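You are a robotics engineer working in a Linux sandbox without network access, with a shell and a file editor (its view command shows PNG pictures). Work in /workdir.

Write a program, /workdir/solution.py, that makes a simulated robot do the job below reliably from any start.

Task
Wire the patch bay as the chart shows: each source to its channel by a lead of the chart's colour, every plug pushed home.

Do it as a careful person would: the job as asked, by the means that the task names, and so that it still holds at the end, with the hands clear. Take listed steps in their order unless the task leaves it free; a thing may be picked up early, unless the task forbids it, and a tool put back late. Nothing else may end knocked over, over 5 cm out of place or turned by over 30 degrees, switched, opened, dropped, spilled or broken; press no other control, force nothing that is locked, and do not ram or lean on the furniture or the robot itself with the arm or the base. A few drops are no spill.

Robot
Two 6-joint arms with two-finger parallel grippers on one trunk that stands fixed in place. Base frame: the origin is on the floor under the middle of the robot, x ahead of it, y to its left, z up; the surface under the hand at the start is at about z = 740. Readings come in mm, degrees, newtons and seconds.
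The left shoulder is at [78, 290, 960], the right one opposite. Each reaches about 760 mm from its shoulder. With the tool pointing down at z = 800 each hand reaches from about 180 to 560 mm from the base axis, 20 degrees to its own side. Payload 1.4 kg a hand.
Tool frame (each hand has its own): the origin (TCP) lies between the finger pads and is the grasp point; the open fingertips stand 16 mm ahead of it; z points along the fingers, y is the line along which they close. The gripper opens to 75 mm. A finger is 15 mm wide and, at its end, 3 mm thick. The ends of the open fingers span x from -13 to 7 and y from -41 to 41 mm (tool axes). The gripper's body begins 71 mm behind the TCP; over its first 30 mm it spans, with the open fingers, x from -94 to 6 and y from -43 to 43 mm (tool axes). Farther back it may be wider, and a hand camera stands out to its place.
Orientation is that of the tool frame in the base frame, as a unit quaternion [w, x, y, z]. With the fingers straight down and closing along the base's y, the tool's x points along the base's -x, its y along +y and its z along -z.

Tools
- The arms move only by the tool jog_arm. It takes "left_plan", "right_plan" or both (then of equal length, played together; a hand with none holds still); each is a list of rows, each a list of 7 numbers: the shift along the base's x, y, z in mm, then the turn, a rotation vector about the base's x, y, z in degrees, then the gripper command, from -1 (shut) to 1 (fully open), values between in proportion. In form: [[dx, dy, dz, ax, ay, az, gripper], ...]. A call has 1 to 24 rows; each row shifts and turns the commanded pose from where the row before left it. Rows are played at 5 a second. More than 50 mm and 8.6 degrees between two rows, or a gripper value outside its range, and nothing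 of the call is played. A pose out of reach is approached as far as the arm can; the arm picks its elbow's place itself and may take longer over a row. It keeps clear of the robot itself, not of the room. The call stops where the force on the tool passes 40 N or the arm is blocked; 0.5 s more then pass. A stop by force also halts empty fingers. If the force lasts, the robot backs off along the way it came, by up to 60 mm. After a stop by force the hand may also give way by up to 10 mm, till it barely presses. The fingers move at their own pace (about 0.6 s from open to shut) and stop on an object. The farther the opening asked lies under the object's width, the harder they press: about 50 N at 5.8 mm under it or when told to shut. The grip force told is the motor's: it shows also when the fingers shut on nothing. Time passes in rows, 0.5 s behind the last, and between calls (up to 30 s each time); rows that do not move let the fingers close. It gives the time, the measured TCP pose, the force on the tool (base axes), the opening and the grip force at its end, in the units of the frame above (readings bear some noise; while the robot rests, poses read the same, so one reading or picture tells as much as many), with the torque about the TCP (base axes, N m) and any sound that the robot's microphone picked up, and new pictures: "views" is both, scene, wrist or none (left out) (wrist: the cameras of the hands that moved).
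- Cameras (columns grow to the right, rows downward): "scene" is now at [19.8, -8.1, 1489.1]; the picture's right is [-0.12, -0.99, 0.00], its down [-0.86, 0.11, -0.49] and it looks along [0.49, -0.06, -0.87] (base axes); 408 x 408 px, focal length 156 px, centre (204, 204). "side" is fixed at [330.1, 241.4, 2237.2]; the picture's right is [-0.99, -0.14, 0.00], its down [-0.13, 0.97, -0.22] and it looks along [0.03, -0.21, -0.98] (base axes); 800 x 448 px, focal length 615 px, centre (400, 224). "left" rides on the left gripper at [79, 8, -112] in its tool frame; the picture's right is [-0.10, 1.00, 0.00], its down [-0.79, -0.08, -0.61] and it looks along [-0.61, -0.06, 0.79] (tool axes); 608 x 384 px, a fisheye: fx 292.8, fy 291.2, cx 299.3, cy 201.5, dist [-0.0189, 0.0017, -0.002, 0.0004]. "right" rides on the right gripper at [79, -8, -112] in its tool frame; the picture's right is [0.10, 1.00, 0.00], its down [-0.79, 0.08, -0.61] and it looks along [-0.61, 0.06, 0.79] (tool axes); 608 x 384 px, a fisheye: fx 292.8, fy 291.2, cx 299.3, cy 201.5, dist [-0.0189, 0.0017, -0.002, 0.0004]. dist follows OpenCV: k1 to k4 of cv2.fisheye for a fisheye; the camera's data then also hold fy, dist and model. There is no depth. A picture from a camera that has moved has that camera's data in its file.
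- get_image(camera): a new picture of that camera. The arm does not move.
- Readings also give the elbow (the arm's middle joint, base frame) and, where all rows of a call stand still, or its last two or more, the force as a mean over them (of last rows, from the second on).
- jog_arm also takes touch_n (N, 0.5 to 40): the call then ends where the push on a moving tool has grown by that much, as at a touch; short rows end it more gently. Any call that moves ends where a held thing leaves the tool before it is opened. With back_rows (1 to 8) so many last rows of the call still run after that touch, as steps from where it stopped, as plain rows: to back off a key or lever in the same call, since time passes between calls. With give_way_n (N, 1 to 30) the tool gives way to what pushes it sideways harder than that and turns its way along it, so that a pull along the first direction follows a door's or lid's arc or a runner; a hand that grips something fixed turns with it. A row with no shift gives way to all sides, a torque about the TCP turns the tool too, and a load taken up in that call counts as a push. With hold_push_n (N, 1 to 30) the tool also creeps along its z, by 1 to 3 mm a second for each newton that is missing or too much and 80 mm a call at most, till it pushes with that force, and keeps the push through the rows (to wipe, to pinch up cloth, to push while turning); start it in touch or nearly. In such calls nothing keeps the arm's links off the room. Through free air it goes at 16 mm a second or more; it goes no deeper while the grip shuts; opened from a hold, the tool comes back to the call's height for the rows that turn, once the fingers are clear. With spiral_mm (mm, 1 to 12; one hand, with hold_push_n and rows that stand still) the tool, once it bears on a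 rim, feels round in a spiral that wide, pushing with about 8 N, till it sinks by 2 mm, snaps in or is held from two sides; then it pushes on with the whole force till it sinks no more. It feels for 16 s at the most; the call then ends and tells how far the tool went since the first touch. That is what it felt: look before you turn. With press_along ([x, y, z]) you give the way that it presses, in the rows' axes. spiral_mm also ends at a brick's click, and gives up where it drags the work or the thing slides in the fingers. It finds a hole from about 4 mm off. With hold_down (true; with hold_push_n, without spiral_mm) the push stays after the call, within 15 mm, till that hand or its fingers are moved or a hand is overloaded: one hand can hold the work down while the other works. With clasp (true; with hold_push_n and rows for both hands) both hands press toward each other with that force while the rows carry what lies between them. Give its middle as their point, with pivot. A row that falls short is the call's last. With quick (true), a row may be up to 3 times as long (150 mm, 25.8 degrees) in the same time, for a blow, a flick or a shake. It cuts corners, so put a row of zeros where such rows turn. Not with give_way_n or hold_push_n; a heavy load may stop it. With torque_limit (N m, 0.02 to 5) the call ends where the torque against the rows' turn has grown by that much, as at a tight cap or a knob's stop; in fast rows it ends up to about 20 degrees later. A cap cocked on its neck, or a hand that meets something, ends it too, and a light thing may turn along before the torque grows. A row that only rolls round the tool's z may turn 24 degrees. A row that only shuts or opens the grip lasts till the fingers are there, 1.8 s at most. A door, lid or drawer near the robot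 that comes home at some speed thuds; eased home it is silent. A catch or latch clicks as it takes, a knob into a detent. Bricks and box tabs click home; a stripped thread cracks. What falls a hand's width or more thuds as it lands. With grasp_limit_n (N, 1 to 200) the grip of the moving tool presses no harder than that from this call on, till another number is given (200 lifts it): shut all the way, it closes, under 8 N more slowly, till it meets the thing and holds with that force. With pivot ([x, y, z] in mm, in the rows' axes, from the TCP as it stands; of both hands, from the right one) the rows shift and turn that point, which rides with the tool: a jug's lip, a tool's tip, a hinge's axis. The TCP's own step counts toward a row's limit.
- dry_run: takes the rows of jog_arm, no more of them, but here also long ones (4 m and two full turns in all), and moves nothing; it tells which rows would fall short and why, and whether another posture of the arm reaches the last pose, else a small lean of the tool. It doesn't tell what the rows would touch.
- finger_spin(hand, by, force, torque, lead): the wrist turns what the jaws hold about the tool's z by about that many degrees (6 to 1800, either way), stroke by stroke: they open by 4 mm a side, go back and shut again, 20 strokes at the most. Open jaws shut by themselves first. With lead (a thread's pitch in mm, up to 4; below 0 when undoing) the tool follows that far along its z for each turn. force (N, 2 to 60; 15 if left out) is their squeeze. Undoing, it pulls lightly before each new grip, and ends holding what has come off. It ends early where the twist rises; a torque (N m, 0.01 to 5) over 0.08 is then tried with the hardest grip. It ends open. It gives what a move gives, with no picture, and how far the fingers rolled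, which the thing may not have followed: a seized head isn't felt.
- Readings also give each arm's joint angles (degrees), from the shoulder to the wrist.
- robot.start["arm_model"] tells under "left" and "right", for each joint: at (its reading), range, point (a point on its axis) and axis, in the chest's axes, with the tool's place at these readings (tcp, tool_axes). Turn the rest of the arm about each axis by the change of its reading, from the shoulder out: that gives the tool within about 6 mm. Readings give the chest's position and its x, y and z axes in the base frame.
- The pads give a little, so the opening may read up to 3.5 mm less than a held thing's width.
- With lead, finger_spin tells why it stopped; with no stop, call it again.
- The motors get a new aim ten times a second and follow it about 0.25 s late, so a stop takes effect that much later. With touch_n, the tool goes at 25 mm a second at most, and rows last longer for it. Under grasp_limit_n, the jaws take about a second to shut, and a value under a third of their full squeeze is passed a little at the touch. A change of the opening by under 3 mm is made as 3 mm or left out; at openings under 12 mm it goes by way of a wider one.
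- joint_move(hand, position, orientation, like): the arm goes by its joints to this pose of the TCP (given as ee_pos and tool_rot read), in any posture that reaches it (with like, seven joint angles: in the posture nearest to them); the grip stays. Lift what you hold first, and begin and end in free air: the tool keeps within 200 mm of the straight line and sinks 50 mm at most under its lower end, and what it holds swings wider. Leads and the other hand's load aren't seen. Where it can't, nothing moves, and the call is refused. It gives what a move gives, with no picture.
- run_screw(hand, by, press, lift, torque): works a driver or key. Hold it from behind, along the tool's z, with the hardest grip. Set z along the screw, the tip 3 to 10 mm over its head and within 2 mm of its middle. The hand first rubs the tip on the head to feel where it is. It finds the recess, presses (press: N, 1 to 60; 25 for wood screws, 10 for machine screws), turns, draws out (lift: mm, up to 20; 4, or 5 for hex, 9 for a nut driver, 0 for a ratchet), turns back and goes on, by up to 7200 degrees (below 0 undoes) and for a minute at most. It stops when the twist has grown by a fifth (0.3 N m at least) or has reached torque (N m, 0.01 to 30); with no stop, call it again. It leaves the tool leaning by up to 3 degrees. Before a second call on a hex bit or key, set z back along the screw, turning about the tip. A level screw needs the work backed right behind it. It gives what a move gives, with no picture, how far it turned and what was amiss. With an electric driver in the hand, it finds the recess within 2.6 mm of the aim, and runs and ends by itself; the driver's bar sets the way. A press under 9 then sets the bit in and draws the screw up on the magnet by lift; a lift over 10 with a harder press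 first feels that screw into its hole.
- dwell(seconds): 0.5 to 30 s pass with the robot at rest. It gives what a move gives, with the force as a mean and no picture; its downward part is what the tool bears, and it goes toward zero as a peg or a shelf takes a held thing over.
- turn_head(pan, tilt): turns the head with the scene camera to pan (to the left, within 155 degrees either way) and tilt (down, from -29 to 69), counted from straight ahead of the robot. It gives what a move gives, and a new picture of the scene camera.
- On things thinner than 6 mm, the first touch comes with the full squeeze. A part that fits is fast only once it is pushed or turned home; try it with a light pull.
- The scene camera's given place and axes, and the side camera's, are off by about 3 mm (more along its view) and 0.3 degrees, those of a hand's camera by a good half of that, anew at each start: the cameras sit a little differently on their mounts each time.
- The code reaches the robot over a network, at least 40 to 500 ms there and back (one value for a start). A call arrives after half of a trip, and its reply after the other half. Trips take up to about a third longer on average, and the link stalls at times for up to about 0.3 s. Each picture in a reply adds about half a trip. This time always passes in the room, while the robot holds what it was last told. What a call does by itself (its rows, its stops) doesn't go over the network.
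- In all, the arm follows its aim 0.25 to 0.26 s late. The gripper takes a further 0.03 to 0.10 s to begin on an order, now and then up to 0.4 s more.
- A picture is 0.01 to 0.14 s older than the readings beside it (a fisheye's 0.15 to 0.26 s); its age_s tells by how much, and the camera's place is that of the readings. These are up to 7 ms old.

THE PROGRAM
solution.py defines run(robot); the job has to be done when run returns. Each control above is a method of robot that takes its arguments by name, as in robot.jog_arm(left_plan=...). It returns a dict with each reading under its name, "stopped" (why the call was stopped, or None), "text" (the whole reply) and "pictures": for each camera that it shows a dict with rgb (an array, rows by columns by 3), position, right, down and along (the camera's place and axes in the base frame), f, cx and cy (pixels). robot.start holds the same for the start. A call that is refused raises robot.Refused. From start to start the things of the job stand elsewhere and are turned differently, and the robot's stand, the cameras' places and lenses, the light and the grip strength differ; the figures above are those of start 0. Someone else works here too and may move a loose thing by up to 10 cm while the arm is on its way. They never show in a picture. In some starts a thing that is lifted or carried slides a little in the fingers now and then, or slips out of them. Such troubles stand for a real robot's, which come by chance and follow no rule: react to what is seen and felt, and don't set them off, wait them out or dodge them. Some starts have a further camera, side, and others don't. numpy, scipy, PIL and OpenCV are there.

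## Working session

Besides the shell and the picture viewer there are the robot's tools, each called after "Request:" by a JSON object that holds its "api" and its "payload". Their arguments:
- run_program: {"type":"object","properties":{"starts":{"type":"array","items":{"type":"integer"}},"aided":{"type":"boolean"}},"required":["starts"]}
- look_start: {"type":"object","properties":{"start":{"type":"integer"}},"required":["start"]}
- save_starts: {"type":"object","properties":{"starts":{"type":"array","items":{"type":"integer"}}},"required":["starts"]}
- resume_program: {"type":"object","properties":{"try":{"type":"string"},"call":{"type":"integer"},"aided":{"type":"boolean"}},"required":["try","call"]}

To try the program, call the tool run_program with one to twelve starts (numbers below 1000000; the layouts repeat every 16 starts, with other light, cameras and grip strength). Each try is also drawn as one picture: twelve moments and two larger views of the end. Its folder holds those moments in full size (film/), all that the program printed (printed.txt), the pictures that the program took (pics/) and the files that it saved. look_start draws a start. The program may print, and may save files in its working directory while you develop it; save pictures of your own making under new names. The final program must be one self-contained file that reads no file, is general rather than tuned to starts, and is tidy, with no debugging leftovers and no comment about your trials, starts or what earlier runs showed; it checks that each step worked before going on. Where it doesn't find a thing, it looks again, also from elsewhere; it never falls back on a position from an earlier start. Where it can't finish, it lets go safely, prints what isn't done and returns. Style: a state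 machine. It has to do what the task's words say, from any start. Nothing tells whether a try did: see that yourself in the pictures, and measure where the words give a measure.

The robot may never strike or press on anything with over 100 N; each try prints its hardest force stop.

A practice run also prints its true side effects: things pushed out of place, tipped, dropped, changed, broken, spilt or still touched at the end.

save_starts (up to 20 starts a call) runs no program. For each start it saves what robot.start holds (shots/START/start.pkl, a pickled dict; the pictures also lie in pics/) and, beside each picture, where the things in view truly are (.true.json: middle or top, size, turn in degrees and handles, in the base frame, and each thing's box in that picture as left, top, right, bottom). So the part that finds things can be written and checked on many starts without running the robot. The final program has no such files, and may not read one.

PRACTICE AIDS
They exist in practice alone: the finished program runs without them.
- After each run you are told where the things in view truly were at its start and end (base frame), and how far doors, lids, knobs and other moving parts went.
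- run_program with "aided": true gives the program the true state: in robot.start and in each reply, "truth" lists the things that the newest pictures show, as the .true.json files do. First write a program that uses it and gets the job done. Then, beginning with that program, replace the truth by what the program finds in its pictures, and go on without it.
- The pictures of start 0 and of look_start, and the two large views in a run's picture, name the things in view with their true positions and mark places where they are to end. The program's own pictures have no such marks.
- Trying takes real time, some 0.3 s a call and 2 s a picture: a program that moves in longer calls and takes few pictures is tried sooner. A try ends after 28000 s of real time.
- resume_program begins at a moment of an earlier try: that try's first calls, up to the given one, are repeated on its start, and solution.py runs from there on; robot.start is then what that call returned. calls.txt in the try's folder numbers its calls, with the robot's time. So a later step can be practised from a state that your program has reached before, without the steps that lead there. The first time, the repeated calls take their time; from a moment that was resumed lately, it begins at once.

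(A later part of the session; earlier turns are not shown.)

```bash
cd /workdir && cat src/j_plan.py
```

```text
# ---------------------------------------------------------------------------
# Planning
# ---------------------------------------------------------------------------

Hold = collections.namedtuple("Hold", "cost arm plug grip")     # without a grip, the lead has to be shifted first
Move = collections.namedtuple("Move", "cost lead stance hold landing")
NO_HOLD = Hold(np.inf, None, None, None)
NO_MOVE = Move(np.inf, None, None, None, None)


def nearness(a, b, reach):
    """From 0, for sets of points that keep `reach` apart as seen from above, to 1 where they touch."""
    return 1 - cdist(a[:, :2], b[:, :2]).min(initial=reach) / reach


def clash(new, old):
    """What it costs to lay one lead where another lies: plugs get buried, lie on cords or can be mixed up."""
    plugs, others = new.plug_points, old.plug_points
    if not old.plugs:
        return 16 * nearness(plugs, old.cord, 70) ** 2      # fingers that reach under a finished wire catch it
    return (12 * nearness(new.points, others, 36) + 8 * nearness(plugs, old.cord, 55) ** 2
            + 3 * nearness(new.cord, old.cord, 25) + 2 * (new.colour == old.colour) * nearness(plugs, others, 90))


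class Planner(Fitter):
    """Chooses the next move.

    One lead is wired at a time: while its first plug goes in, the other is laid on a free part of
    the table, to be picked up next. A plug in a source's jack bars the straight way to the channel
    beneath, which the hand then reaches leaning to a side where the sources are still empty.
    """

    # Rolls of the hand, what they cost, and how many sources on that side they need empty at a channel.
    ROLLS = ((0, 0.0, 0), (22, 0.4, 1), (-22, 0.4, 1), (47, 1.2, 2), (-47, 1.2, 2))
    # Landings of the free plug: its x, its y from the first jack, its yaw, and how far its cord then draws it back.
    LANDINGS = ((-112, 200, 62, 56), (-124, 105, 60, -22))
    BOWS = [(bend, tightness) for bend in range(-180, 181, 30) for tightness in (1, 2) if abs(bend) >= 90 * (tightness - 1)]
    SHIFT_COST = 7.0
    LAYING_COST = 2.0
    LANDING_SCATTER = 45.0          # how far from its aim a hanging plug may come down

    def __init__(self, robot):
        super().__init__(robot)
        self.chart = []
        self.dropped = set()        # wires that have been given up
        self.table = None           # the corners of the part of the table where things can safely lie
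        self.failed_holds = []
        self.failed_stances = collections.Counter()
        self.known_stances = {}

    def wires_with(self, plugs):
        """The wires that have so many of their plugs in."""
        return [wire for wire in self.chart
                if sum(jack in self.filled for jack in wire.jacks) == plugs and wire not in self.dropped]

    def wire_of(self, jack):
        return next(wire for wire in self.chart if jack in wire.jacks)

    def others(self, lead=None):
        """The leads that lie about besides one; the finished wires count as one lead."""
        loops = np.vstack([NOWHERE] + [self.loop(wire).cord for wire in self.wires_with(2)])
        return [other for other in self.leads if other is not lead] + [Lead(None, [], loops)]

    def loose(self, colour):
        """The loose leads of a colour, the surest first."""
        leads = [lead for lead in self.leads if lead.colour == colour and lead.jack is None]
        return sorted((lead for lead in leads if len(lead.plugs) == 2 or lead.plugs[0].quality > 0.7 and len(lead.cord) > 8),
                      key=lambda lead: -sum(plug.quality for plug in lead.plugs))

    def wanted(self, colour):
        return sum(wire.colour == colour for wire in self.wires_with(0))

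    def note_table(self):
        """The table stands square to the robot, and reaches at least as far as the leads on it."""
        corners = self.bay([(x, y, 0) for x in (-150, BAY_DEPTH) for y in (-BAY_LENGTH / 2, BAY_LENGTH / 2)])
        seen = np.vstack([corners] + [lead.points for lead in self.leads if len(lead.plugs) == 2])
        self.table = np.array([np.minimum(seen.min(0) + 25, corners.min(0)), np.maximum(seen.max(0) - 25, corners.max(0))])[:, :2]

    def brink(self, points, margin=0.0):
        """What it costs to lay points beyond where the table is known to be, or within a margin of that."""
        inside = np.clip(points[:, :2], self.table[0] + margin, self.table[1] - margin)
        return (np.abs(points[:, :2] - inside).max() / 16) ** 2

    # -- what the arms can do

    def try_stance(self, arm, jack, roll, cost, neighbours):
        """The stance with a roll at a jack, or None if the arm can't take it while the other holds the bay."""
        column, side, empty = jack % COLUMNS, int(np.sign(roll)), set()
        if jack >= COLUMNS:
            empty = {column + side * step for step in range(int(neighbours > 1), neighbours + 1)} & set(range(COLUMNS))
        stance = Stance(cost, arm, jack, roll, frozenset(empty))
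        poses = [self.at_jack(USUAL_HOLD, stance, depth, self.bay) for depth in (-22, 30, 12)]
        room = min(map(arm.room, poses + [self.over_jack(USUAL_HOLD, stance)]))
        spare = arm.room(self.at_jack(USUAL_HOLD, stance, 45, self.bay))        # a sagging arm has further to reach
        if min(room, spare) < 1 or not self.hold_pose(arm.fellow, jack, poses[-1]):
            return None
        joints = arm.chain.solve(poses[-1])
        aim = joints + arm.give(joints, 24 * self.bay.axes[:, 0], poses[-1](USUAL_HOLD.tip))
        if np.any((aim < arm.chain.low + 3) | (aim > arm.chain.high - 3)):
            return None
        cost += 2 * max(1 - room / 10, 0) + 3 * max(1 - spare / 18, 0)
        if neighbours > 1 and jack >= COLUMNS:
            cost += 0.8 * (side * (self.wire_of(column).jacks[1] - jack) > 0)       # the cord from above runs that way
        return stance._replace(cost=cost)

    def stances(self, jack, filled):
        """The stances at a jack that are open while some jacks are filled, best first."""
        key = (jack, self.bay)
        if key not in self.known_stances:
            tried = (self.try_stance(arm, jack, *roll) for arm in self.arms for roll in self.ROLLS)
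            self.known_stances[key] = list(filter(None, tried))
        return sorted((stance._replace(cost=stance.cost + 1.5 * self.failed_stances[stance[1:]])
                       for stance in self.known_stances[key] if stance.empty.isdisjoint(filled)), key=lambda stance: stance.cost)

    def surroundings(self, plug):
        """Points of the other plugs and the cords round a plug."""
        parts = [NOWHERE]
        for lead in self.others():
            parts.append(lead.cord[np.linalg.norm(lead.cord - plug.boot, axis=1) > 25] if plug in lead.plugs else lead.cord)
            parts += [np.linspace(other.boot, other.tip, 12) + side * np.cross(UP, other.axis)
                      for other in lead.plugs if other is not plug for side in (-5, 5)]
        points = np.vstack(parts)
        return points[np.linalg.norm((points - plug.centre)[:, :2], axis=1) < 70]

    def best_hold(self, arm, plug, grips, around=NOWHERE):
        """The best of some grips for a plug on the table."""
        best, failed = NO_HOLD, [old for old in self.failed_holds if old.grip and old.plug.gap(plug) < 25]
        for grip in grips:
            if grip.cost >= best.cost:
                break
            pose = grip.on(plug)
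            room = arm.room(pose)
            if room < 2 or arm.room(self.hover(pose)) < 0 or self.hand_clearance(pose) < 6:
                continue
            cost = grip.cost + max(1 - room / 10, 0) + 2 * np.clip(1 - finger_clearance(plug, grip, around) / 6, 0, 1.5)
            cost += sum(0.8 + (old.arm is arm) * (0.7 + 1.5 * (old.grip is grip)) for old in failed if old.grip.tilt == grip.tilt)
            best = cheapest([best, Hold(cost, arm, plug, grip)])
        return best

    def plugging_hold(self, arm, plug, around=NOWHERE):
        """The best way for an arm to take a plug so that it can be plugged in."""
        across = np.clip((100 - arm.side * plug.centre[1]) / 50, 0, 6)
        failed = sum(old.arm is arm and old.grip is None and old.plug.gap(plug) < 60 for old in self.failed_holds)
        shift = Hold(self.SHIFT_COST + across + 4 * failed, arm, plug, None)
        return cheapest([self.best_hold(arm, plug, PLUGGING_GRIPS, around), shift])

    def holds(self, lead):
        """The best holds on a loose lead for each arm and side of the landing; the cord's bend should face that side."""
        holds = collections.defaultdict(lambda: NO_HOLD if lead.plugs else Hold(self.SHIFT_COST, None, None, None))
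        for (plug, other), arm in itertools.product(zip(lead.plugs, lead.plugs[::-1]), self.arms):
            hold, bend = self.plugging_hold(arm, plug, self.surroundings(plug)), np.cross(plug.axis, other.centre - plug.centre)[2]
            for side in (1, -1):
                cost = hold.cost + (side * bend <= 0) + 2 * (other is plug)
                holds[arm, side] = cheapest([holds[arm, side], hold._replace(cost=cost)])
        return holds

    # -- the order of work

    def second_move(self, lead):
        """The move that brings the free plug of a lead in a jack to its own jack."""
        plug, jack = lead.plugs[0], sum(self.wire_of(lead.jack).jacks) - lead.jack
        holds = {arm: self.plugging_hold(arm, plug, self.surroundings(plug)) for arm in self.arms}
        return cheapest((Move(stance.cost + holds[stance.arm].cost, lead, stance, holds[stance.arm], None)
                         for stance in self.stances(jack, self.filled)), NO_MOVE)

    def first_move(self):
        """The move that begins the cheapest order of all the wires that are left."""
        stock = []
        for colour in COLOURS:
            known = self.loose(colour)
            known = known[:max(sum(len(lead.plugs) == 2 for lead in known), self.wanted(colour))]
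            stock += known + [Lead(colour, []) for _ in range(self.wanted(colour) - len(known))]
        holds, loops = {lead: self.holds(lead) for lead in stock}, {wire: self.loop(wire) for wire in self.chart}

        @functools.cache
        def landing(jack, side, shape):
            """A landing, the arms that can make it, what it costs each arm to pick up, and how it clashes."""
            (x, y, yaw, drawn), wire = shape, self.wire_of(jack)
            y = JACKS[jack, 1] + side * y
            x += np.interp(abs(y), (BAY_LENGTH / 2 - 30, BAY_LENGTH / 2 + 30), (0, 22))     # further from the table's edge
            plug = Plug(wire.colour, self.bay([x, y, PLUG_RADIUS]), self.bay.axes @ heading(side * yaw))
            lying = [Plug(plug.colour, plug.centre - (drawn + swing) * plug.axis, heading(plug.yaw + side * swing))
                     for swing in (-12, 4, 20)]
            half = self.half_plugged(jack, lying[1])
            picks = {arm: self.brink(half.plug_points) + np.mean([self.plugging_hold(arm, each).cost for each in lying]) for arm in self.arms}
            clashes = {lead: max(clash(half, lead), clash(loops[wire], lead)) for lead in stock}
            clashes.update({other: clash(half, loops[other]) for other in self.chart})
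            return plug, [arm for arm in self.arms if self.hanging(arm, USUAL_HOLD, plug.tip, 35)], picks, clashes

        stances = functools.cache(self.stances)

        @functools.cache
        def routes(wires):
            """The ways to do one of the wires that are left, whichever lead is used."""
            done = [wire for wire in self.chart if wire not in wires and wire not in self.dropped]
            filled, found = frozenset(self.filled).union(*(wire.jacks for wire in done)), []
            for wire, order, side, shape in itertools.product(wires, (1, -1), (1, -1), self.LANDINGS):
                first, second = wire.jacks[::order]
                plug, able, picks, clashes = landing(first, side, shape)
                cost = min((stance.cost + picks[stance.arm] for stance in stances(second, filled | {first})), default=np.inf)
                best = {stance.arm: stance for stance in stances(first, filled)[::-1] if stance.arm in able}
                if best and cost < np.inf:
                    found.append((cost + sum(clashes[other] for other in done), wire, side, plug, clashes, best.values()))
            return found

        @functools.cache
        def plan(wires, leads):
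            best = NO_MOVE if wires else NO_MOVE._replace(cost=0.0)
            for cost, wire, side, plug, clashes, options in routes(wires):
                cost += sum(map(clashes.get, leads))
                for lead in leads:
                    if lead.colour == wire.colour:
                        rest = cost - clashes[lead] + plan(wires - {wire}, leads - {lead}).cost
                        for stance in options:
                            hold = holds[lead][stance.arm, side]
                            if rest + stance.cost + hold.cost < best.cost:
                                best = Move(rest + stance.cost + hold.cost, lead, stance, hold, plug)
            return best

        return plan(frozenset(self.wires_with(0)), frozenset(stock))

    # -- shifting a lead to where it can be taken

    def places(self, lead, taken, taker):
        """Places for the plug by which a lead is taken, best first, at which an arm can then pick it up well."""
        others, places = self.others(lead), []
        points = [(x, y) for x in (-135, -115, -95) for y in range(-420, 421, 30)]
        points += [(x, side * y) for x in range(-60, 141, 40) for y in range(270, 421, 30) for side in (1, -1)]
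        for (x, y), yaw in itertools.product(points, range(-120, 121, 15)):
            plug = Plug(lead.colour, self.bay([x, y, PLUG_RADIUS]), self.bay.axes @ heading(yaw))
            pose = PLUGGING_GRIPS[0].on(plug)
            room = min(taker.room(pose), taker.room(self.hover(pose)))
            if room > 3 and self.hand_clearance(pose) > 12:
                cost = sum(clash(Lead(lead.colour, [plug]), other) for other in others)
                places.append((cost + 2 * max(1 - room / 15, 0) + plug.gap(taken) / 400, plug))
        return sorted(places, key=lambda place: place[0])

    def layouts(self, lead, taken, plug, loops):
        """The ways in which a lead can lie when the plug by which it is taken has come to a place, and what they cost.

        Its other end stays where it is if the cord allows that; a loose lead can also be laid down anew,
        so that its other plug lands well away from the table's edge and from the loops of finished wires, which throw it off.
        """
        ends = [jack_plug(self.bay, lead.jack, lead.colour)] if lead.jack is not None else lead.plugs
        for end in ends:
            if (end is not taken and np.linalg.norm(plug.boot - 60 * plug.axis - end.boot + 60 * end.axis) < 140
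                    and not nearness(*(Lead(lead.colour, [each]).points for each in (plug, end)), 28)):
                laid = Lead(lead.colour, [plug], cord_between(plug, end), lead.jack)
                yield self.brink(laid.points if lead.jack is None else laid.plug_points), laid
        scatter = self.LANDING_SCATTER
        for bow in self.BOWS if lead.jack is None else ():
            cord, last = bow_behind(plug, *bow)
            landing = Lead(lead.colour, [last]).points
            clear = [box_clearance(self.bay.inverse(points), self.obstacles()).min()
                     for points in (cord, np.linspace(plug.centre, last.boot, 12), landing)]
            if np.all(np.greater(clear, (5, 15, 35))):
                risk = (2 * self.brink(cord) + 4 * self.brink(landing, scatter) + 30 * nearness(landing, loops, scatter)
                        + 0.07 * self.brink(cord, 2 * scatter) + 0.15 * self.brink(landing, 2 * scatter))
                yield self.LAYING_COST + abs(bow[0]) * bow[1] ** 2 / 500 + risk, Lead(lead.colour, [plug, last], cord)

    def best_layout(self, arm, held, lead, taken, places):
        """The best layout that an arm can give a lead with a plug held so, and what it costs."""
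        others, best = self.others(lead), (np.inf, None)
        for cost, plug in itertools.takewhile(lambda place: place[0] < best[0], places):
            pose = pose_for(held, plug)
            if min(arm.room(pose), arm.room(pose.nudged(45 * UP))) < 3 or self.hand_clearance(pose) < 12:
                continue
            for extra, laid in self.layouts(lead, taken, plug, others[-1].cord):
                total = cost + extra + 4 * (len(laid.plugs) == 2 and held.axis @ USUAL_HOLD.axis < 0)       # held backward
                if total < best[0] and all(self.hanging(arm, held, last.tip, 25) for last in laid.plugs[1:]):
                    best = cheapest([best, (total + 0.3 * sum(clash(other, laid) for other in others), laid)])
        return best

    def hold_for_shift(self, move):
        """The best way to take a lead so that it can be laid down again within better reach."""
        holds = []
        for plug in move.lead.plugs:
            places = self.places(move.lead, plug, move.stance.arm)
            for arm, flipped in itertools.product(self.arms, (False, True)):
                grips = [grip for grip in PLAIN_GRIPS if (abs(grip.swing) > 90) == flipped]
                hold = self.best_hold(arm, plug, grips, self.surroundings(plug))
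                if hold.grip:
                    cost, _ = self.best_layout(arm, hold.grip.held(plug.colour), move.lead, plug, places)
                    holds.append(hold._replace(cost=hold.cost + cost))
        return cheapest(holds, NO_HOLD)
```

```bash
cd /workdir && cat src/k_job.py
```

```text
# ---------------------------------------------------------------------------
# The job, as a state machine
# ---------------------------------------------------------------------------

State = enum.Enum("State", "FIND_BAY READ_CHART SEARCH PLAN PICK CARRY SHIFT ENTER SEAT CHECK REGRIP "
                           "INSPECT RECOVER FINISH FIND_MATE UNPLUG UNHOOK SHOVE")


class Job(Planner):
    """Each state is a method that does one step, checks it and names the next state."""

    PLUGGED = (State.SEAT, State.CHECK, State.SHOVE, State.REGRIP, State.UNPLUG)    # the hand is at a plug in a jack
    HANDLING = (State.PICK, State.CARRY, State.SHIFT, State.ENTER) + PLUGGED
    MOST_SETBACKS = 70
    MOST_TRIES = 12                 # moves toward one jack
    # Places in the bay's frame from which the table is searched: first these, then those of the next row.
    SEARCH_POINTS = (((-110, -80), (-130, -320), (20, -340), (170, -340), (-110, 110), (-130, 320), (20, 340), (170, 340)),
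                     ((-60, -440), (100, -450), (260, -320), (-170, -180), (-170, 200), (-60, 480), (100, 480), (260, 340)))

    def __init__(self, robot):
        super().__init__(robot)
        self.state = State.FIND_BAY
        self.failed_state = None
        self.setbacks = 0
        self.counts = collections.Counter()
        self.current = None         # the move that is under way
        self.shifting = False
        self.mates = {}             # where the free plug of a lead in a jack is expected
        self.arm = self.right
        self.stance = None          # how the jack that is being worked on is reached

    def run(self):
        while self.state is not State.FINISH:
            try:
                self.state = getattr(self, self.state.name.lower() + "_state")()
            except (Setback, self.arm.robot.Refused) as setback:
                print(f"{self.state.name}: {setback}")
                self.setbacks += 1
                if self.state not in (State.RECOVER, State.UNHOOK):
                    self.failed_state = self.state
                self.state = State.UNHOOK if isinstance(setback, Snag) else State.RECOVER
                if self.setbacks >= self.MOST_SETBACKS + 10:
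                    self.state = State.FINISH
        self.finish()

    def again(self, *what):
        """Count one more try at something."""
        self.counts[what] += 1
        return self.counts[what]

    # -- getting to know the place

    def find_bay_state(self):
        if self.again("bay") > 4:
            return State.FINISH
        self.find_bay()
        self.calibrate()
        return State.READ_CHART

    def read_chart_state(self):
        if self.again("chart") > 3:
            return State.FINISH
        readings = []
        for view in self.chart_views():
            chart = read_chart(view, self.bay)
            if chart is not None and chart in readings:
                self.chart = chart
                return State.SEARCH
            readings.append(chart)
        raise Setback("no two pictures of the chart gave the same reading")

    def all_found(self):
        return all(sum(len(lead.plugs) == 2 for lead in self.loose(colour)) >= self.wanted(colour) for colour in COLOURS)

    def search_state(self):
        """Look over the table, and again at every plug that was seen without its fellow."""
        turn_by = (0, 35, -35)[(self.again("search") - 1) % 3]
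        for points in self.SEARCH_POINTS:
            for x, y in points:
                if self.all_found():
                    break
                self.survey(self.bay([x, y, 0]), yaw=turn_by)
            for lead in sorted(self.leads, key=lambda lead: -lead.plugs[0].quality):
                for yaw in (turn_by, turn_by + 40):
                    if lead in self.leads and lead.jack is None and len(lead.plugs) == 1 and not self.all_found():
                        self.survey(lead.plugs[0].boot - 25 * lead.plugs[0].axis, yaw=yaw)
        if self.table is None:
            self.note_table()
        return State.PLAN

    @property
    def lone_jack(self):
        """The filled jack of a wire that has only one of its plugs in, if there is one."""
        return next((jack for wire in self.wires_with(1) for jack in wire.jacks if jack in self.filled), None)

    def find_mate_state(self):
        """Find the free plug of the lead that is in a jack: a plug of its colour that wasn't lying there before."""
        jack = self.lone_jack
        colour, anchor = self.filled[jack], jack_plug(self.bay, jack, self.filled[jack])
        expected = self.mates.get(jack, self.bay([self.LANE, JACKS[jack, 1], 0]))
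        self.leads = [lead for lead in self.leads if lead.jack != jack]
        before = list(self.leads)
        lane = [self.bay([self.LANE, JACKS[jack, 1] + y, 0]) for y in (0, 200, -200)]
        lane.sort(key=lambda point: np.linalg.norm(point - expected))
        for yaw, point in [(0, expected), (35, expected), (-35, expected)] + list(itertools.product((0, 35, -35), lane)):
            self.survey(point, self.arm if yaw == 0 else None, yaw)
            found = []
            for lead in self.leads:
                for plug in lead.plugs:
                    if (lead.jack is None and lead.colour == colour and plug.gap(anchor) < CORD_LENGTH + 50
                            and not any(old.has(plug) and len(old.plugs) + (old.jack is not None) == 2 for old in before)):
                        doubt = np.linalg.norm(plug.centre - expected) / 100 + 4 * (1 - plug.quality) + 2 * (len(lead.plugs) - 1)
                        found.append((doubt, lead, plug))
            doubt, lead, plug = cheapest(found, (np.inf, None, None))
            if doubt < (2.2 if point is expected else 4.5):
                self.leads = [old for old in self.leads if old is not lead] + [self.half_plugged(jack, plug)]
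                return State.PLAN
        print(f"FIND_MATE: the other plug of the lead in {jack_name(jack)} doesn't show")
        return State.UNPLUG

    # -- choosing

    def plan_state(self):
        jack = self.lone_jack
        wires = self.wires_with(0) if jack is None else [self.wire_of(jack)]
        if not wires and self.dropped and self.again("second chance") == 1:
            self.dropped.clear()
            self.counts = collections.Counter({("second chance",): 1})
            return State.PLAN
        if not wires or self.setbacks >= self.MOST_SETBACKS:
            return State.INSPECT
        halves = [lead for lead in self.leads if lead.jack == jack is not None]
        if jack is not None and not halves:
            return State.FIND_MATE
        move = self.second_move(halves[0]) if halves else self.first_move()
        if move.lead is None:
            self.dropped.add(min(wires, key=lambda wire: len(self.stances(wire.jacks[1], self.filled))))
            return State.PLAN
        tries = self.again("move", move.stance.jack)
        if tries > self.MOST_TRIES:
            self.dropped.add(self.wire_of(move.stance.jack))
            return State.PLAN
        if halves and tries > self.MOST_TRIES // 2 and not self.counts["unplug", jack]:
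            return State.UNPLUG
        if not move.lead.plugs:
            self.again("move", move.stance.jack)
            return State.SEARCH
        self.shifting, self.failed_state = move.hold.grip is None, None
        self.current = move._replace(hold=self.hold_for_shift(move)) if self.shifting else move
        if np.isinf(self.current.hold.cost):
            self.failed_holds.append(move.hold)
            self.forget(move.lead)
            return State.PLAN
        self.arm, self.stance = self.current.hold.arm, move.stance
        return State.PICK

    def forget(self, lead, point=None):
        """Drop what is known of a lead, and look for it where it was or near a point."""
        self.leads = [other for other in self.leads if other is not lead]
        self.look_for(lead.jack, lead.plug_points.mean(0) if point is None else point)

    def look_for(self, jack, point):
        """Look near a point for a loose lead, or note to look there for the free plug of the lead in a jack."""
        if jack in self.filled:
            self.mates[jack] = point
            return
        for yaw in (0, 35):
            self.survey(point, yaw=yaw)
            if self.all_found():
                break

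    # -- moving a plug

    def pick_state(self):
        lead, (_, arm, plug, grip) = self.current.lead, self.current.hold
        raised = nearness(Lead(plug.colour, [plug]).points, self.surroundings(plug), 9) > 0
        self.travel(arm, self.hover(grip.on(plug)), look=True, opening=grip.opening)
        for reach in (18, 9, 9):
            found = self.see_lying(arm, plug, raised, reach)
            surprise = found.gap(plug) + abs(wrap(found.yaw - plug.yaw))
            plug.centre, plug.axis = found.centre, found.axis
            if min(arm.room(grip.on(plug)), arm.room(self.hover(grip.on(plug))) + 1) < arm.LAST_ROOM + 1.5:
                return State.PLAN
            if surprise < 18:
                break
            arm.move(self.hover(grip.on(plug)), look=True)
        self.pick(arm, plug, grip)
        self.leads = [other for other in self.leads if other is not lead]
        if self.shifting:
            return State.SHIFT
        slid = abs((arm.held.centre - USUAL_HOLD.centre) @ USUAL_HOLD.axis)
        if bite(arm.held) < 1.2 or slid > 8.5 or arm.held.axis @ USUAL_HOLD.axis < np.cos(np.radians(13)):
            raise Setback(f"the {plug.colour} plug sits badly in the fingers")
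        return State.CARRY

    def carry_state(self):
        arm, move = self.arm, self.current
        end = self.over_jack(arm.held, move.stance)
        if move.lead.jack is None:
            self.current = move._replace(lead=Lead(move.lead.colour, [move.hold.plug]))
            self.carry(arm, move.lead.points.mean(0), move.landing.tip)
            self.lay(arm, move.landing, end, look=True)
            self.mates[move.stance.jack] = move.landing.centre
        else:
            self.bring(arm, end, look=True)
        return State.ENTER

    def shift_state(self):
        """Lay the held lead down where the arm that is to plug it in can take it well."""
        arm, (_, lead, stance, hold, _) = self.arm, self.current
        _, laid = self.best_layout(arm, arm.held, lead, hold.plug, self.places(lead, hold.plug, stance.arm))
        if laid is None:
            raise Setback("there is no place to lay the lead")
        above = pose_for(arm.held, laid.plugs[0]).nudged(45 * UP)
        if len(laid.plugs) == 2:
            spot, landing = laid.plugs
            self.carry(arm, lead.points.mean(0) if len(lead.cord) else arm.pose(arm.held.boot), landing.tip)
            arc = above.nudged(0.25 * (landing.boot - spot.boot) + 105 * UP)    # slack cord could arch over the hand's camera
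            self.lay(arm, landing, arc, above, rest=0)
        else:
            self.bring(arm, above, rest=0)
        self.put_down(arm, laid.plugs[0])
        self.leads = [other for other in self.leads if other is not lead]
        if lead.jack is None:
            self.survey(laid.points.mean(0))
        self.look_for(lead.jack, laid.plugs[0].centre)
        return State.PLAN

    # -- plugging in

    def enter_state(self):
        self.enter(self.stance)
        return State.SEAT

    def seat_state(self):
        self.seat(self.stance, self.counts["seat", self.stance.jack])
        return State.CHECK

    def check_state(self):
        """Let go and see whether the plug is home: from the side if there is doubt, else as the hand last saw it."""
        stance, depth = self.stance, None
        arm, jack, wire = stance.arm, stance.jack, self.wire_of(stance.jack)
        if arm.held is not None:
            self.release(stance)
            self.see_bay(arm, anew=True)
            depth = self.depth_seen(arm.view, jack, wire.colour)
        if stance.roll or not depth or depth < self.SURE_DEPTH:
            for aside in (110, -110, 45, -45):
                self.view_jack(stance, aside)
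                seen = self.depth_seen(arm.view, jack, wire.colour)
                if seen is not None:
                    depth = seen
                    break
        if depth == 0:
            self.filled.pop(jack, None)
            print(f"CHECK: {jack_name(jack)} is empty")
            self.look_for(sum(wire.jacks) - jack, self.bay([-80, JACKS[jack, 1], 0]))
            return State.PLAN
        self.filled[jack], self.depths[jack] = wire.colour, depth or self.depths[jack]
        if self.depths[jack] < self.SURE_DEPTH and self.again("seat", jack) <= (7 if self.depths[jack] < self.HOME_DEPTH else 3):
            return State.SHOVE if self.counts["seat", jack] % 2 else State.REGRIP
        return State.PLAN

    def shove_state(self):
        self.shove(self.stance, self.counts["seat", self.stance.jack])
        return State.CHECK

    def regrip_state(self):
        self.regrip(self.stance)
        return State.SEAT

    def unplug_state(self):
        """Pull out a plug whose fellow can't be found or taken, so that its lead can be laid down anew."""
        jack = self.lone_jack
        colour, stances = self.filled[jack], self.stances(jack, self.filled)
        if not stances or self.again("unplug", jack) > 2:
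            self.dropped.add(self.wire_of(jack))
            return State.PLAN
        self.stance = stance = stances[0]
        self.arm = stance.arm
        self.regrip(stance)
        self.pull(stance)
        self.back_off(stance)
        del self.filled[jack]
        self.leads = [lead for lead in self.leads if lead.jack != jack]
        plug = self.arm.held.moved(self.arm.pose)
        self.current = Move(0.0, Lead(colour, [plug]), stance, Hold(0.0, self.arm, plug, PLUGGING_GRIPS[0]), None)
        return State.SHIFT

    def inspect_state(self):
        """Look at all the plugs once more, and go back to any that doesn't seem to be home."""
        if self.again("inspect") > 4:
            return State.FINISH
        readings = collections.defaultdict(list)
        for column in range(0, COLUMNS, 2):
            for stance in self.stances(column, ())[:1]:
                self.view_jack(stance)
                for jack, colour in self.filled.items():
                    depth = self.depth_seen(stance.arm.view, jack, colour) if abs(jack % COLUMNS - column) <= 3 else None
                    if depth is not None:
                        readings[jack].append(depth)
        middles = {jack: sorted(depths)[len(depths) // 2] for jack, depths in readings.items() if len(depths) > 1}
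        for jack, depth in middles.items():
            if depth < max(self.HOME_DEPTH, np.median(list(middles.values())) - 1.5):
                if depth < self.HOME_DEPTH - 1.5:
                    self.depths[jack] = depth
                for stance in self.stances(jack, self.filled)[:1]:
                    if self.again("revisit", jack) <= 2:
                        self.arm, self.stance = stance.arm, stance
                        return State.CHECK
        return State.FINISH

    # -- setbacks and the end

    def unhook_state(self):
        """A hand that caught a cord is back down where it did so: let go, and slide the fingers out from under it."""
        arm = next(arm for arm in self.arms if arm.trail)
        self.counts["move", self.stance.jack] += 2
        arm.held = None
        arm.grip(30.0)
        swerve = (0, 25, -25)[self.again("unhook") % 3 - 1]
        arm.follow(arm.pose.nudged(arm.pose.axes @ [0, swerve, -80]), speed=15)
        return State.RECOVER

    def recover_state(self):
        """Get the hands free of whatever they bear on, and go on from what is true now."""
        arm, failed = self.arm, self.failed_state
        if failed not in self.HANDLING:
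            return failed
        if self.holder is not None:
            self.let_go_bay()
        else:
            arm.relax()
        if failed in self.PLUGGED:
            self.release(self.stance)
            return State.CHECK
        move, holding = self.current, arm.held is not None and arm.width > 9
        jack = move.stance.jack
        self.failed_holds.append(move.hold)
        if holding and failed is State.ENTER:
            self.failed_stances[move.stance[1:]] += 1
            self.back_off(move.stance)
            if self.again("enter", jack) % 2:
                arm.move(self.over_jack(arm.held, move.stance), look=True)
                return State.ENTER
        if holding and failed is not State.SHIFT:
            return State.SHIFT
        if holding and self.again("drop", self.counts["move", jack], jack) <= 2:
            self.drop_gently(arm)
        where = arm.pose(move.hold.grip.held("red").boot) * [1, 1, 0] + TABLE_Z * UP
        arm.held = None
        arm.grip(max(arm.opening, 26.0))
        arm.follow(arm.pose.nudged(max(TABLE_Z + 120 - arm.pose.origin[2], 0) * UP), speed=20, rest=0)
        self.forget(move.lead, None if failed is State.PICK else where)
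        return State.PLAN

    def drop_gently(self, arm):
        """Lower the held plug to the table, beside the bay or in the lane, and let go."""
        x, y, _ = self.bay.inverse(arm.pose.origin)
        x = max(x, self.LANE) if abs(y) > BAY_LENGTH / 2 + 60 else self.LANE
        for yaw in sorted(range(-180, 180, 20), key=lambda yaw: abs(wrap(yaw - yaw_of(arm.pose.axes @ arm.held.axis)))):
            spot = Plug(arm.held.colour, self.bay([x, y, PLUG_RADIUS]), heading(yaw))
            pose = pose_for(arm.held, spot)
            if arm.room(pose) > 0 and self.hand_clearance(pose) > 6:
                return self.put_down(arm, spot)

    def finish(self):
        """Leave both hands clear, and tell what isn't done."""
        for arm in self.arms:
            try:
                arm.relax()
                if arm.held is not None and self.failed_state in self.PLUGGED:
                    self.release(self.stance)
                elif arm.held is not None:
                    self.drop_gently(arm)
                self.step_aside(arm)
            except (Setback, arm.robot.Refused) as setback:
                print(f"FINISH: {setback}")
        faults = [] if self.chart else ["the bay and its chart couldn't be read"]
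        for wire in self.chart:
            for jack in wire.jacks:
                if jack not in self.filled:
                    faults.append(f"{jack_name(jack)} lacks its {wire.colour} plug")
                elif self.depths[jack] < self.HOME_DEPTH:
                    faults.append(f"the plug in {jack_name(jack)} isn't home")
        print("Not done: " + "; ".join(faults) if faults else "The bay is wired as the chart shows.")


def run(robot):
    Job(robot).run()
```

```bash
cd /workdir && cat src/c_plug.py src/g_grip.py src/h_cell.py
```

```text
# ---------------------------------------------------------------------------
# Plugs: outline fit
# ---------------------------------------------------------------------------

def outline(eye, centre, axis, ends, radii, count):
    """Closed outline, as seen from eye, of cones given by arrays of centres and axes.

    Gives the points and, for each, how far round it lies from the side facing the eye.
    """
    offset = eye - centre
    level = np.sum(offset * axis, -1, keepdims=True)
    across = offset - level * axis
    distance = np.maximum(np.linalg.norm(across, axis=-1, keepdims=True), max(radii) + 0.5)
    near = unit(across)
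    side = np.cross(axis, near)
    limb = np.arccos(np.mean(radii) / distance)
    arc = np.linspace(1, -1, count + 2)[1:-1]
    run = np.linspace(0, 1, count)
    rear = np.where(level < ends[0], np.pi - arc * (np.pi - limb), arc * limb)
    front = np.where(level > ends[1], np.pi + arc * (np.pi - limb), -arc * limb)
    angle = np.concatenate([rear, -limb + 0 * run, front, limb + 0 * run], -1)
    share = np.concatenate([0 * run, run, 0 * run + 1, run[::-1]])
    station = ends[0] + share * (ends[1] - ends[0])
    radius = radii[0] + share * (radii[1] - radii[0])
    spokes = np.cos(angle)[..., None] * near[..., None, :] + np.sin(angle)[..., None] * side[..., None, :]
    return centre[..., None, :] + station[:, None] * axis[..., None, :] + radius[:, None] * spokes, angle


def outward(uv):
    """Outward normals of closed pixel outlines."""
    tangent = np.roll(uv, -1, -2) - np.roll(uv, 1, -2)
    normal = unit(np.stack([tangent[..., 1], -tangent[..., 0]], -1))
    sense = np.sum(normal * (uv - uv.mean(-2, keepdims=True)), (-1, -2), keepdims=True)
    return normal * np.sign(sense)


def plug_edges(view, centre, axis, count):
    """Pixels, normals (leading out of the colour) and weights of the outlines of body, black boot and cord's start."""
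    eye, half, end = view.camera.origin, PLUG_HALF - 0.5, -PLUG_HALF - BOOT_LENGTH
    behind = np.sum((eye - centre) * axis, -1, keepdims=True) < 0
    body, angle = outline(eye, centre, axis, (-half, half), (PLUG_RADIUS - 0.2,) * 2, count)
    boot, _ = outline(eye, centre, axis, (end, -PLUG_HALF), BOOT_RADII[::-1], count // 2)
    cord, _ = outline(eye, centre, axis, (end - 3, end), (CORD_RADIUS,) * 2, count // 2)
    body, boot, cord = map(view.project, (body, boot, cord))
    weights = [1.0 * (np.cos(angle) > -0.7), behind * np.repeat([0.0, 0.6, 0.6, 0.6], count // 2),
               behind * np.repeat([0.0, 0.7, 2.0, 0.7], count // 2)]
    return (np.concatenate([body, boot, cord], -2), np.concatenate([outward(body), -outward(boot), outward(cord)], -2),
            np.concatenate(weights, -1))


def edge_strength(view, colour, uv, normal, reach):
    """How sharply the plug's colour ends at the pixels of an outline."""
    chroma = view.chroma(colour)
    return np.maximum(sample(chroma, uv - reach * normal) - sample(chroma, uv + reach * normal), 0) / 80


class Plug:
    """A plug's body centre and the direction of its pin."""

    def __init__(self, colour, centre, axis, quality=0.0):
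        self.colour, self.centre, self.axis, self.quality = colour, np.array(centre, float), unit(axis), quality

    @property
    def tip(self):
        return self.centre + (PLUG_HALF + PIN_LENGTH) * self.axis

    @property
    def boot(self):
        return self.centre - (PLUG_HALF + BOOT_LENGTH) * self.axis

    @property
    def yaw(self):
        return yaw_of(self.axis)

    def gap(self, other):
        return float(np.linalg.norm(self.centre - other.centre))

    def moved(self, frame):
        return Plug(self.colour, frame(self.centre), frame.axes @ self.axis, self.quality)


def fit_plug(view, guess, across, spread, search=None):
    """Fit a plug's outline to the picture.

    The five unknowns are shifts along the axis, along `across` and square to both (mm), and
    swings of the axis toward those two (degrees). `spread` is how far each may plausibly be
    from the guess; `search` gives, for each, the values to try first.
    """
    colour = guess.colour
    side = unit(across - np.dot(across, guess.axis) * guess.axis)
    frame = np.array([guess.axis, side, np.cross(guess.axis, side)])
    spread = np.array(spread, float)

    def pose(x):
        return guess.centre + x[..., :3] @ frame, unit(guess.axis + np.radians(x[..., 3:]) @ frame[1:])

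    def refine(x):
        count, quality = 14, 0.0
        for reach in (3.0, 2.0, 1.5, 1.5, 1.25):
            uv, normal, weight = plug_edges(view, *pose(x + np.vstack([np.zeros(5), 0.1 * np.eye(5)])), count)
            slope = (np.sum((uv[1:] - uv[0]) * normal[0], -1) / 0.1).T
            offsets = np.arange(-reach, reach + 0.01, 0.25)
            strength = edge_strength(view, colour, uv[0] + offsets[:, None, None] * normal[0], normal[0], 1.0)
            peak = strength.max(0)
            crest = np.maximum(strength - 0.75 * peak, 0) + 1e-9
            error = offsets @ crest / crest.sum(0)
            hidden = weight[0] * ~view.open_to(colour, uv[0])
            usable = (weight[0] - hidden) * view.shows(uv[0])
            trust = usable * np.minimum(peak / 0.2, 1) / (1 + (error / (0.5 * reach)) ** 2) / 0.5 ** 2
            hessian = slope.T @ (slope * trust[:, None]) + np.diag(spread ** -2)
            x = x + np.linalg.solve(hessian, slope.T @ (trust * error) - x / spread ** 2)
            quality = np.sum(usable * np.minimum(peak / 0.15, 1) * np.exp(-error ** 2) + 0.35 * hidden) / weight[0].sum()
        return quality - 0.005 * np.sum((x / spread) ** 2), quality, x

    starts = np.zeros((1, 5))
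    if search is not None:
        trials = np.array(list(itertools.product(*search)), float)
        uv, normal, weight = plug_edges(view, *pose(trials), 6)
        strength = np.sqrt(edge_strength(view, colour, uv, normal, 2.0)) * view.open_to(colour, uv)
        score = np.sum(weight * strength, -1) / weight.sum(-1) - 0.003 * np.sum((trials / spread) ** 2, -1)
        starts = trials[np.argsort(-score)[:3]]
    _, quality, best = max(map(refine, starts), key=lambda result: result[0])
    return Plug(colour, *pose(best), quality)


# ---------------------------------------------------------------------------
# Grips, and the room that a hand needs
# ---------------------------------------------------------------------------

PLUGGING_TILT = 42.0                # the hand leans back over the cord, so that it can push
MOST_TILT = 48.0                    # further back, the gripper's body meets the table
FINGER_ENDS = np.array([(x, y, 16.0) for x in (-13, 7) for y in (-10, 10)])
HAND = np.array(
    [(x, side * half, z) for side in (-1, 0, 1) for z, half, front, back in (
        (16, 17, -13, 7), (-15, 26, -42, 7), (-48, 38, -73, 7), (-71, 45, -94, 6), (-110, 52, -94, 6), (-200, 52, -94, 0))
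     for x in np.linspace(front, back, 4)]
    + [(x, y, z) for x in (40, 75, 103) for y in (-32, 0, 32) for z in (-135, -95)], float)


class Grip:
    """How the hand stands to a plug that lies on the table; with a swing, the plug turns as the fingers shut."""

    def __init__(self, tilt, roll, swing):
        self.tilt, self.roll, self.swing = tilt, roll, swing
        self.askew = abs(wrap(2 * swing) / 2)
        self.opening = 14 + 14 / np.cos(np.radians(self.askew)) + 20 * np.tan(np.radians(self.askew))
        self.cost = (roll / 11) ** 2 + (self.askew / 26) ** 2
        axes = attitude(swing, tilt, roll)
        depth = ((FINGER_ENDS @ axes.T)[:, 2].min() + PLUG_RADIUS) / np.cos(np.radians(roll))
        ahead = np.array([9, 3, 7]) @ np.cos(np.radians([90 - tilt, tilt, swing]))
        self.tool = Frame(-turn([0, 0, swing]) @ turn([roll, 0, 0]) @ [ahead, 0, depth], axes)

    def on(self, plug):
        return Frame(plug.centre, turn([0, 0, plug.yaw])) @ self.tool

    def held(self, colour):
        """Where the plug will sit in the tool's frame."""
        return Plug(colour, np.zeros(3), heading(self.swing + 180 * (abs(self.swing) > 90))).moved(self.tool.inverse)


SWINGS = range(-50, 51, 10)
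PLUGGING_GRIPS = sorted((Grip(PLUGGING_TILT, roll, swing) for roll in range(-14, 15, 7) for swing in SWINGS),
                        key=lambda grip: grip.cost)
PLAIN_GRIPS = sorted((Grip(tilt, roll, wrap(swing + flip)) for tilt in (20, 5, 35, MOST_TILT) for flip in (0, 180)
                      for roll in range(-28, 29, 7) for swing in SWINGS), key=lambda grip: grip.cost)
USUAL_HOLD = PLUGGING_GRIPS[0].held("red")
# Where a plug is, in the tool's frame, when the fingers stand just behind its body.
REAR_HOLD = Plug("red", [PLUG_HALF + 21, 0, 1.5], heading(0)).moved(Frame(np.zeros(3), attitude(0, PLUGGING_TILT)).inverse)


def pose_for(held, goal, roll=0.0):
    """The tool pose that brings a held plug to a goal, with the hand leaning right by a roll about the plug."""
    def axes(axis, side):
        side = unit(side - axis * (side @ axis))
        return np.column_stack([axis, side, np.cross(axis, side)])

    rotation = max((axes(goal.axis, sense * np.cross(UP, goal.axis)) @ axes(held.axis, np.array([0.0, 1, 0])).T
                    for sense in (1, -1)), key=lambda rotation: -rotation[2, 2])
    rotation = turn(roll * goal.axis) @ rotation
    return Frame(goal.centre - rotation @ held.centre, rotation)


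def bite(held):
    """How far the fingers' ends reach past a held plug's axis."""
    return ((FINGER_ENDS - held.centre) @ unit(UP - held.axis * held.axis[2])).max()


def hanging_tip(held, axes):
    """Where, from the TCP, the tip of a held lead's other plug hangs."""
    radius, leaving = 55.0, -axes @ held.axis
    rise = np.arcsin(leaving[2])
    drop = CORD_LENGTH + radius * (np.cos(rise) - np.pi / 2 - rise) + BOOT_LENGTH + 2 * PLUG_HALF + PIN_LENGTH
    return axes @ held.boot + (48 + 16 * leaving[2]) * unit(leaving * [1, 1, 0]) - drop * UP


def cord_between(first, second):
    """Points along a cord that joins two plugs in one bow."""
    t = np.linspace(0, 1, 28)[:, None]
    for handle in range(210, 0, -10):
        inner = [(plug.boot - handle * plug.axis) * [1, 1, 0] + TABLE_Z * UP for plug in (first, second)]
        curve = (1 - t) ** 3 * first.boot + 3 * t * (1 - t) * ((1 - t) * inner[0] + t * inner[1]) + t ** 3 * second.boot
        if np.linalg.norm(np.diff(curve, axis=0), axis=1).sum() < CORD_LENGTH:
            break
    return curve


def bow_behind(plug, bend, tightness):
    """The cord and the other plug of a lead that lies behind a plug, a little slack, in a bow of so many degrees.

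    With a tightness of one the bow is even; with two it is done halfway along the cord.
    """
    steps = np.array([heading(plug.yaw + 180 + min(share, 1) * bend) for share in np.linspace(0, tightness, 25)])
    cord = plug.boot + np.cumsum(steps, 0) * (CORD_LENGTH - 20) / len(steps)
    return cord, Plug(plug.colour, cord[-1] + (BOOT_LENGTH + PLUG_HALF) * steps[-1], steps[-1])


def box_clearance(points, boxes):
    """How far points keep from boxes (pairs of corners); below zero inside."""
    beyond = np.maximum(boxes[:, 0] - points[..., None, :], points[..., None, :] - boxes[:, 1])
    return np.where(beyond.max(-1) > 0, np.linalg.norm(np.maximum(beyond, 0), axis=-1), beyond.max(-1)).min(-1)


def finger_clearance(plug, grip, points):
    """How far points on the table keep from the place where the open fingers come down."""
    local = (points - plug.centre) @ turn([0, 0, plug.yaw + grip.swing])
    half = grip.opening / 2 + 4
    return box_clearance(local, np.array([[[-18, -half, -50], [12, half, 50]]])).min(initial=99.0)


# ---------------------------------------------------------------------------
# The work place: both arms, and what they have seen of it
# ---------------------------------------------------------------------------

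class Cell:
    """Moves the arms about without hitting anything and keeps track of the bay."""

    SAFE_Z = TABLE_Z + 165.0
    # Camera places in the bay's frame, where along the front each looks, and the hand's roll.
    BAY_VIEWS = {
        "right": (((-200, -130, 165), -110, 0), ((-230, -270, 220), -40, 12), ((-250, 40, 300), -70, -12),
                  ((-200, 90, 165), 100, 0)),
        "left": (((-230, 320, 220), 80, -12), ((-230, 370, 180), 60, 8), ((-250, 210, 300), 130, 12),
                 ((-200, 150, 165), 110, 0))}

    def __init__(self, robot):
        self.left, self.right = Arm(robot, "left"), Arm(robot, "right")
        self.left.fellow, self.right.fellow = self.arms = (self.right, self.left)
        self.panel = Panel()
        self.bay = Frame([480.0, -100.0, TABLE_Z], np.eye(3))
        self.aside = set()
        self.leads = []             # what lies on the table
        self.filled = {}            # the colour of the plug in each jack that has one

    def obstacles(self, jacks=()):
        """Boxes, in the bay's frame, round the bay, the chart, the plugs in their jacks and those to come."""
        boxes = [((0, -BAY_LENGTH / 2, -20), (BAY_DEPTH, BAY_LENGTH / 2, BAY_HEIGHT)),
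                 ((125, -218, -20), (380, 240, 170)), ((180, -218, -20), (380, 240, 345))]
        return np.array(boxes + [((-62, y - 8, -20), (0, y + 8, z + 8)) for _, y, z in JACKS[[*self.filled, *jacks]]], float)

    def hand_clearance(self, pose, jacks=()):
        """How far a hand in a pose keeps from the obstacles."""
        return box_clearance((self.bay.inverse @ pose)(HAND), self.obstacles(jacks)).min()

    def travel(self, arm, pose, height=SAFE_Z, alone=True, **options):
        """Go to a pose over the top of things, and round the front of the chart."""
        if alone:
            self.step_aside(arm.fellow)
        self.aside.discard(arm.hand)

        def exit_from(end):
            x, y, z = end.origin
            limit = self.bay([-40, 0, 0])[0]
            return [Frame([stop, y, max(z, height)], end.axes) for stop in ([x, limit] if x > limit else [x])]

        near = np.linalg.norm((pose.origin - arm.pose.origin)[:2]) < 60
        stops = exit_from(arm.pose)[:1] + exit_from(pose)[:1] if near else exit_from(arm.pose) + exit_from(pose)[::-1]
        if arm.adrift:
            arm.follow(stops[0])
            arm.restate_aim()
        arm.move(*stops, pose, **options)

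    @staticmethod
    def rest_pose(arm):
        return Frame([300, arm.side * 480, 1010], attitude(arm.side * 15, 15))

    def step_aside(self, arm):
        if arm.hand not in self.aside:
            self.travel(arm, self.rest_pose(arm), alone=False, rest=0)
            self.aside.add(arm.hand)

    @staticmethod
    def gaze(camera, target, roll=0.0):
        """A tool pose that puts the camera at a place and shows the target just clear of the fingertips."""
        ray = np.asarray(target, float) - camera
        axes = attitude(yaw_of(ray), np.degrees(np.arctan2(np.hypot(*ray[:2]), -ray[2])) - 17.0, roll)
        return Frame(camera - axes @ CAMERA, axes)

    def look_from(self, arm, pose):
        """A picture from a pose, with the fingers shut; None if the pose is out of reach."""
        if arm.solve(pose) is None:
            return None
        self.travel(arm, pose, look=True, opening=1.0)
        return arm.view

    def find_bay(self):
        """Look for the bay's front from several places until both its ends show."""
        for arm, y, z in ((self.right, -130, 980), (self.right, -250, 1020), (self.left, 60, 1000), (self.right, -60, 900)):
            view = self.look_from(arm, self.gaze(np.array([215.0, y, z]), [480, y, TABLE_Z + 40]))
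            if view is None:
                continue
            guesses = self.panel.search(view, Frame([480, y, TABLE_Z], np.eye(3)), range(-120, 121, 15),
                                        range(-20, 21, 5), (-5, -2.5, 0, 2.5, 5), (42, 240))
            bay, agreeing = self.panel.best_fit(view, guesses[:6])
            columns = np.round([patch[1] / JACK_PITCH - 0.5 for patch in self.panel.patches])[agreeing]
            if len(agreeing) >= 12 and columns.min() <= 0 and columns.max() >= COLUMNS - 1:
                self.bay = upright(bay)
                return
        raise Setback("the patch bay wasn't found")

    def calibrate(self):
        """Look at the bay from many poses, to learn its front and the arms' true joint angles."""
        sightings, views = [], []
        for arm in self.arms:
            for camera, along, roll in self.BAY_VIEWS[arm.hand]:
                view = self.look_from(arm, self.gaze(self.bay(camera), self.bay([0, along, 50]), roll))
                if view is None:
                    continue
                guesses = self.panel.search(view, self.bay, range(-30, 31, 15), (-6, -3, 0, 3, 6), (-4, -2, 0, 2, 4), (42, 60))
                bay, agreeing = self.panel.best_fit(view, guesses[:4])
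                if len(agreeing) >= 8:
                    sightings.append((arm, arm.joints - arm.offsets, arm.pose.inverse @ bay))
                    views.append((view, bay))
        if min(sum(sighting[0] is arm for sighting in sightings) for arm in self.arms) < 2:
            raise Setback("the bay's front showed in too few pictures")
        self.bay, misses = calibrate(self.arms, sightings, self.bay)
        if np.median(misses) > 8 or np.sum(misses > 20) > 1:
            raise Setback("the pictures of the bay disagree")
        self.panel.learn([pair for pair, miss in zip(views, misses) if miss < 20])
        return misses

    def chart_views(self):
        for arm, camera in ((self.right, (-170, -20, 400)), (self.right, (-130, -110, 370)), (self.left, (-150, 190, 400))):
            view = self.look_from(arm, self.gaze(self.bay(camera), self.bay([200, 0, 260])))
            if view is not None:
                yield view

    def survey(self, point, arm=None, yaw=0.0, height=310.0):
        """Look at the table round a point, as steeply from above as an arm allows, and note what lies there."""
        arms = sorted(self.arms, key=lambda other: (other is not arm, -other.side * point[1]))
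        for tilts, arm, share in itertools.product(((-10, -5, 0, 5), (10, 15, 20, 25, 30)), arms, (0.0, 0.5, 1.0)):
            for tilt in tilts:
                facing = yaw + share * (arm.radial(point) - yaw)
                camera = point * [1, 1, 0] + (TABLE_Z + height) * UP - height * np.tan(np.radians(tilt + 16)) * heading(facing)
                axes = attitude(facing, tilt)
                pose = Frame(camera - axes @ CAMERA, axes)
                if self.hand_clearance(pose) > 30 and self.look_from(arm, pose) is not None:
                    self.note(arm.view)
                    return

    def note(self, view):
        """Bring the list of leads up to date with a picture."""
        def missing(plug):
            around = plug.centre + 35 * np.array([heading(yaw) for yaw in range(0, 360, 45)])
            return table_shows(view, self.bay, around, 48.0).all() and not any(lead.has(plug) for lead in seen)

        seen = [lead for lead in find_leads(view, self.bay) if lead.slant < 52]
        self.leads = [lead for lead in self.leads if lead.jack is not None or not any(map(missing, lead.plugs))]
        for lead in seen:
            same = [old for old in self.leads if old not in seen and old.matches(lead)]
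            if not any(old.jack is not None or len(old.plugs) > len(lead.plugs) or old.slant + 12 < lead.slant > 40
                       for old in same):
                self.leads = [old for old in self.leads if old not in same] + [lead]

    def half_plugged(self, jack, plug):
        """The lead that runs from a jack to a plug on the table."""
        return Lead(plug.colour, [plug], cord_between(plug, jack_plug(self.bay, jack, plug.colour)), jack)

    def loop(self, wire):
        """The lead of a finished wire."""
        return Lead(wire.colour, [], cord_between(*(jack_plug(self.bay, jack, wire.colour) for jack in wire.jacks)))
```

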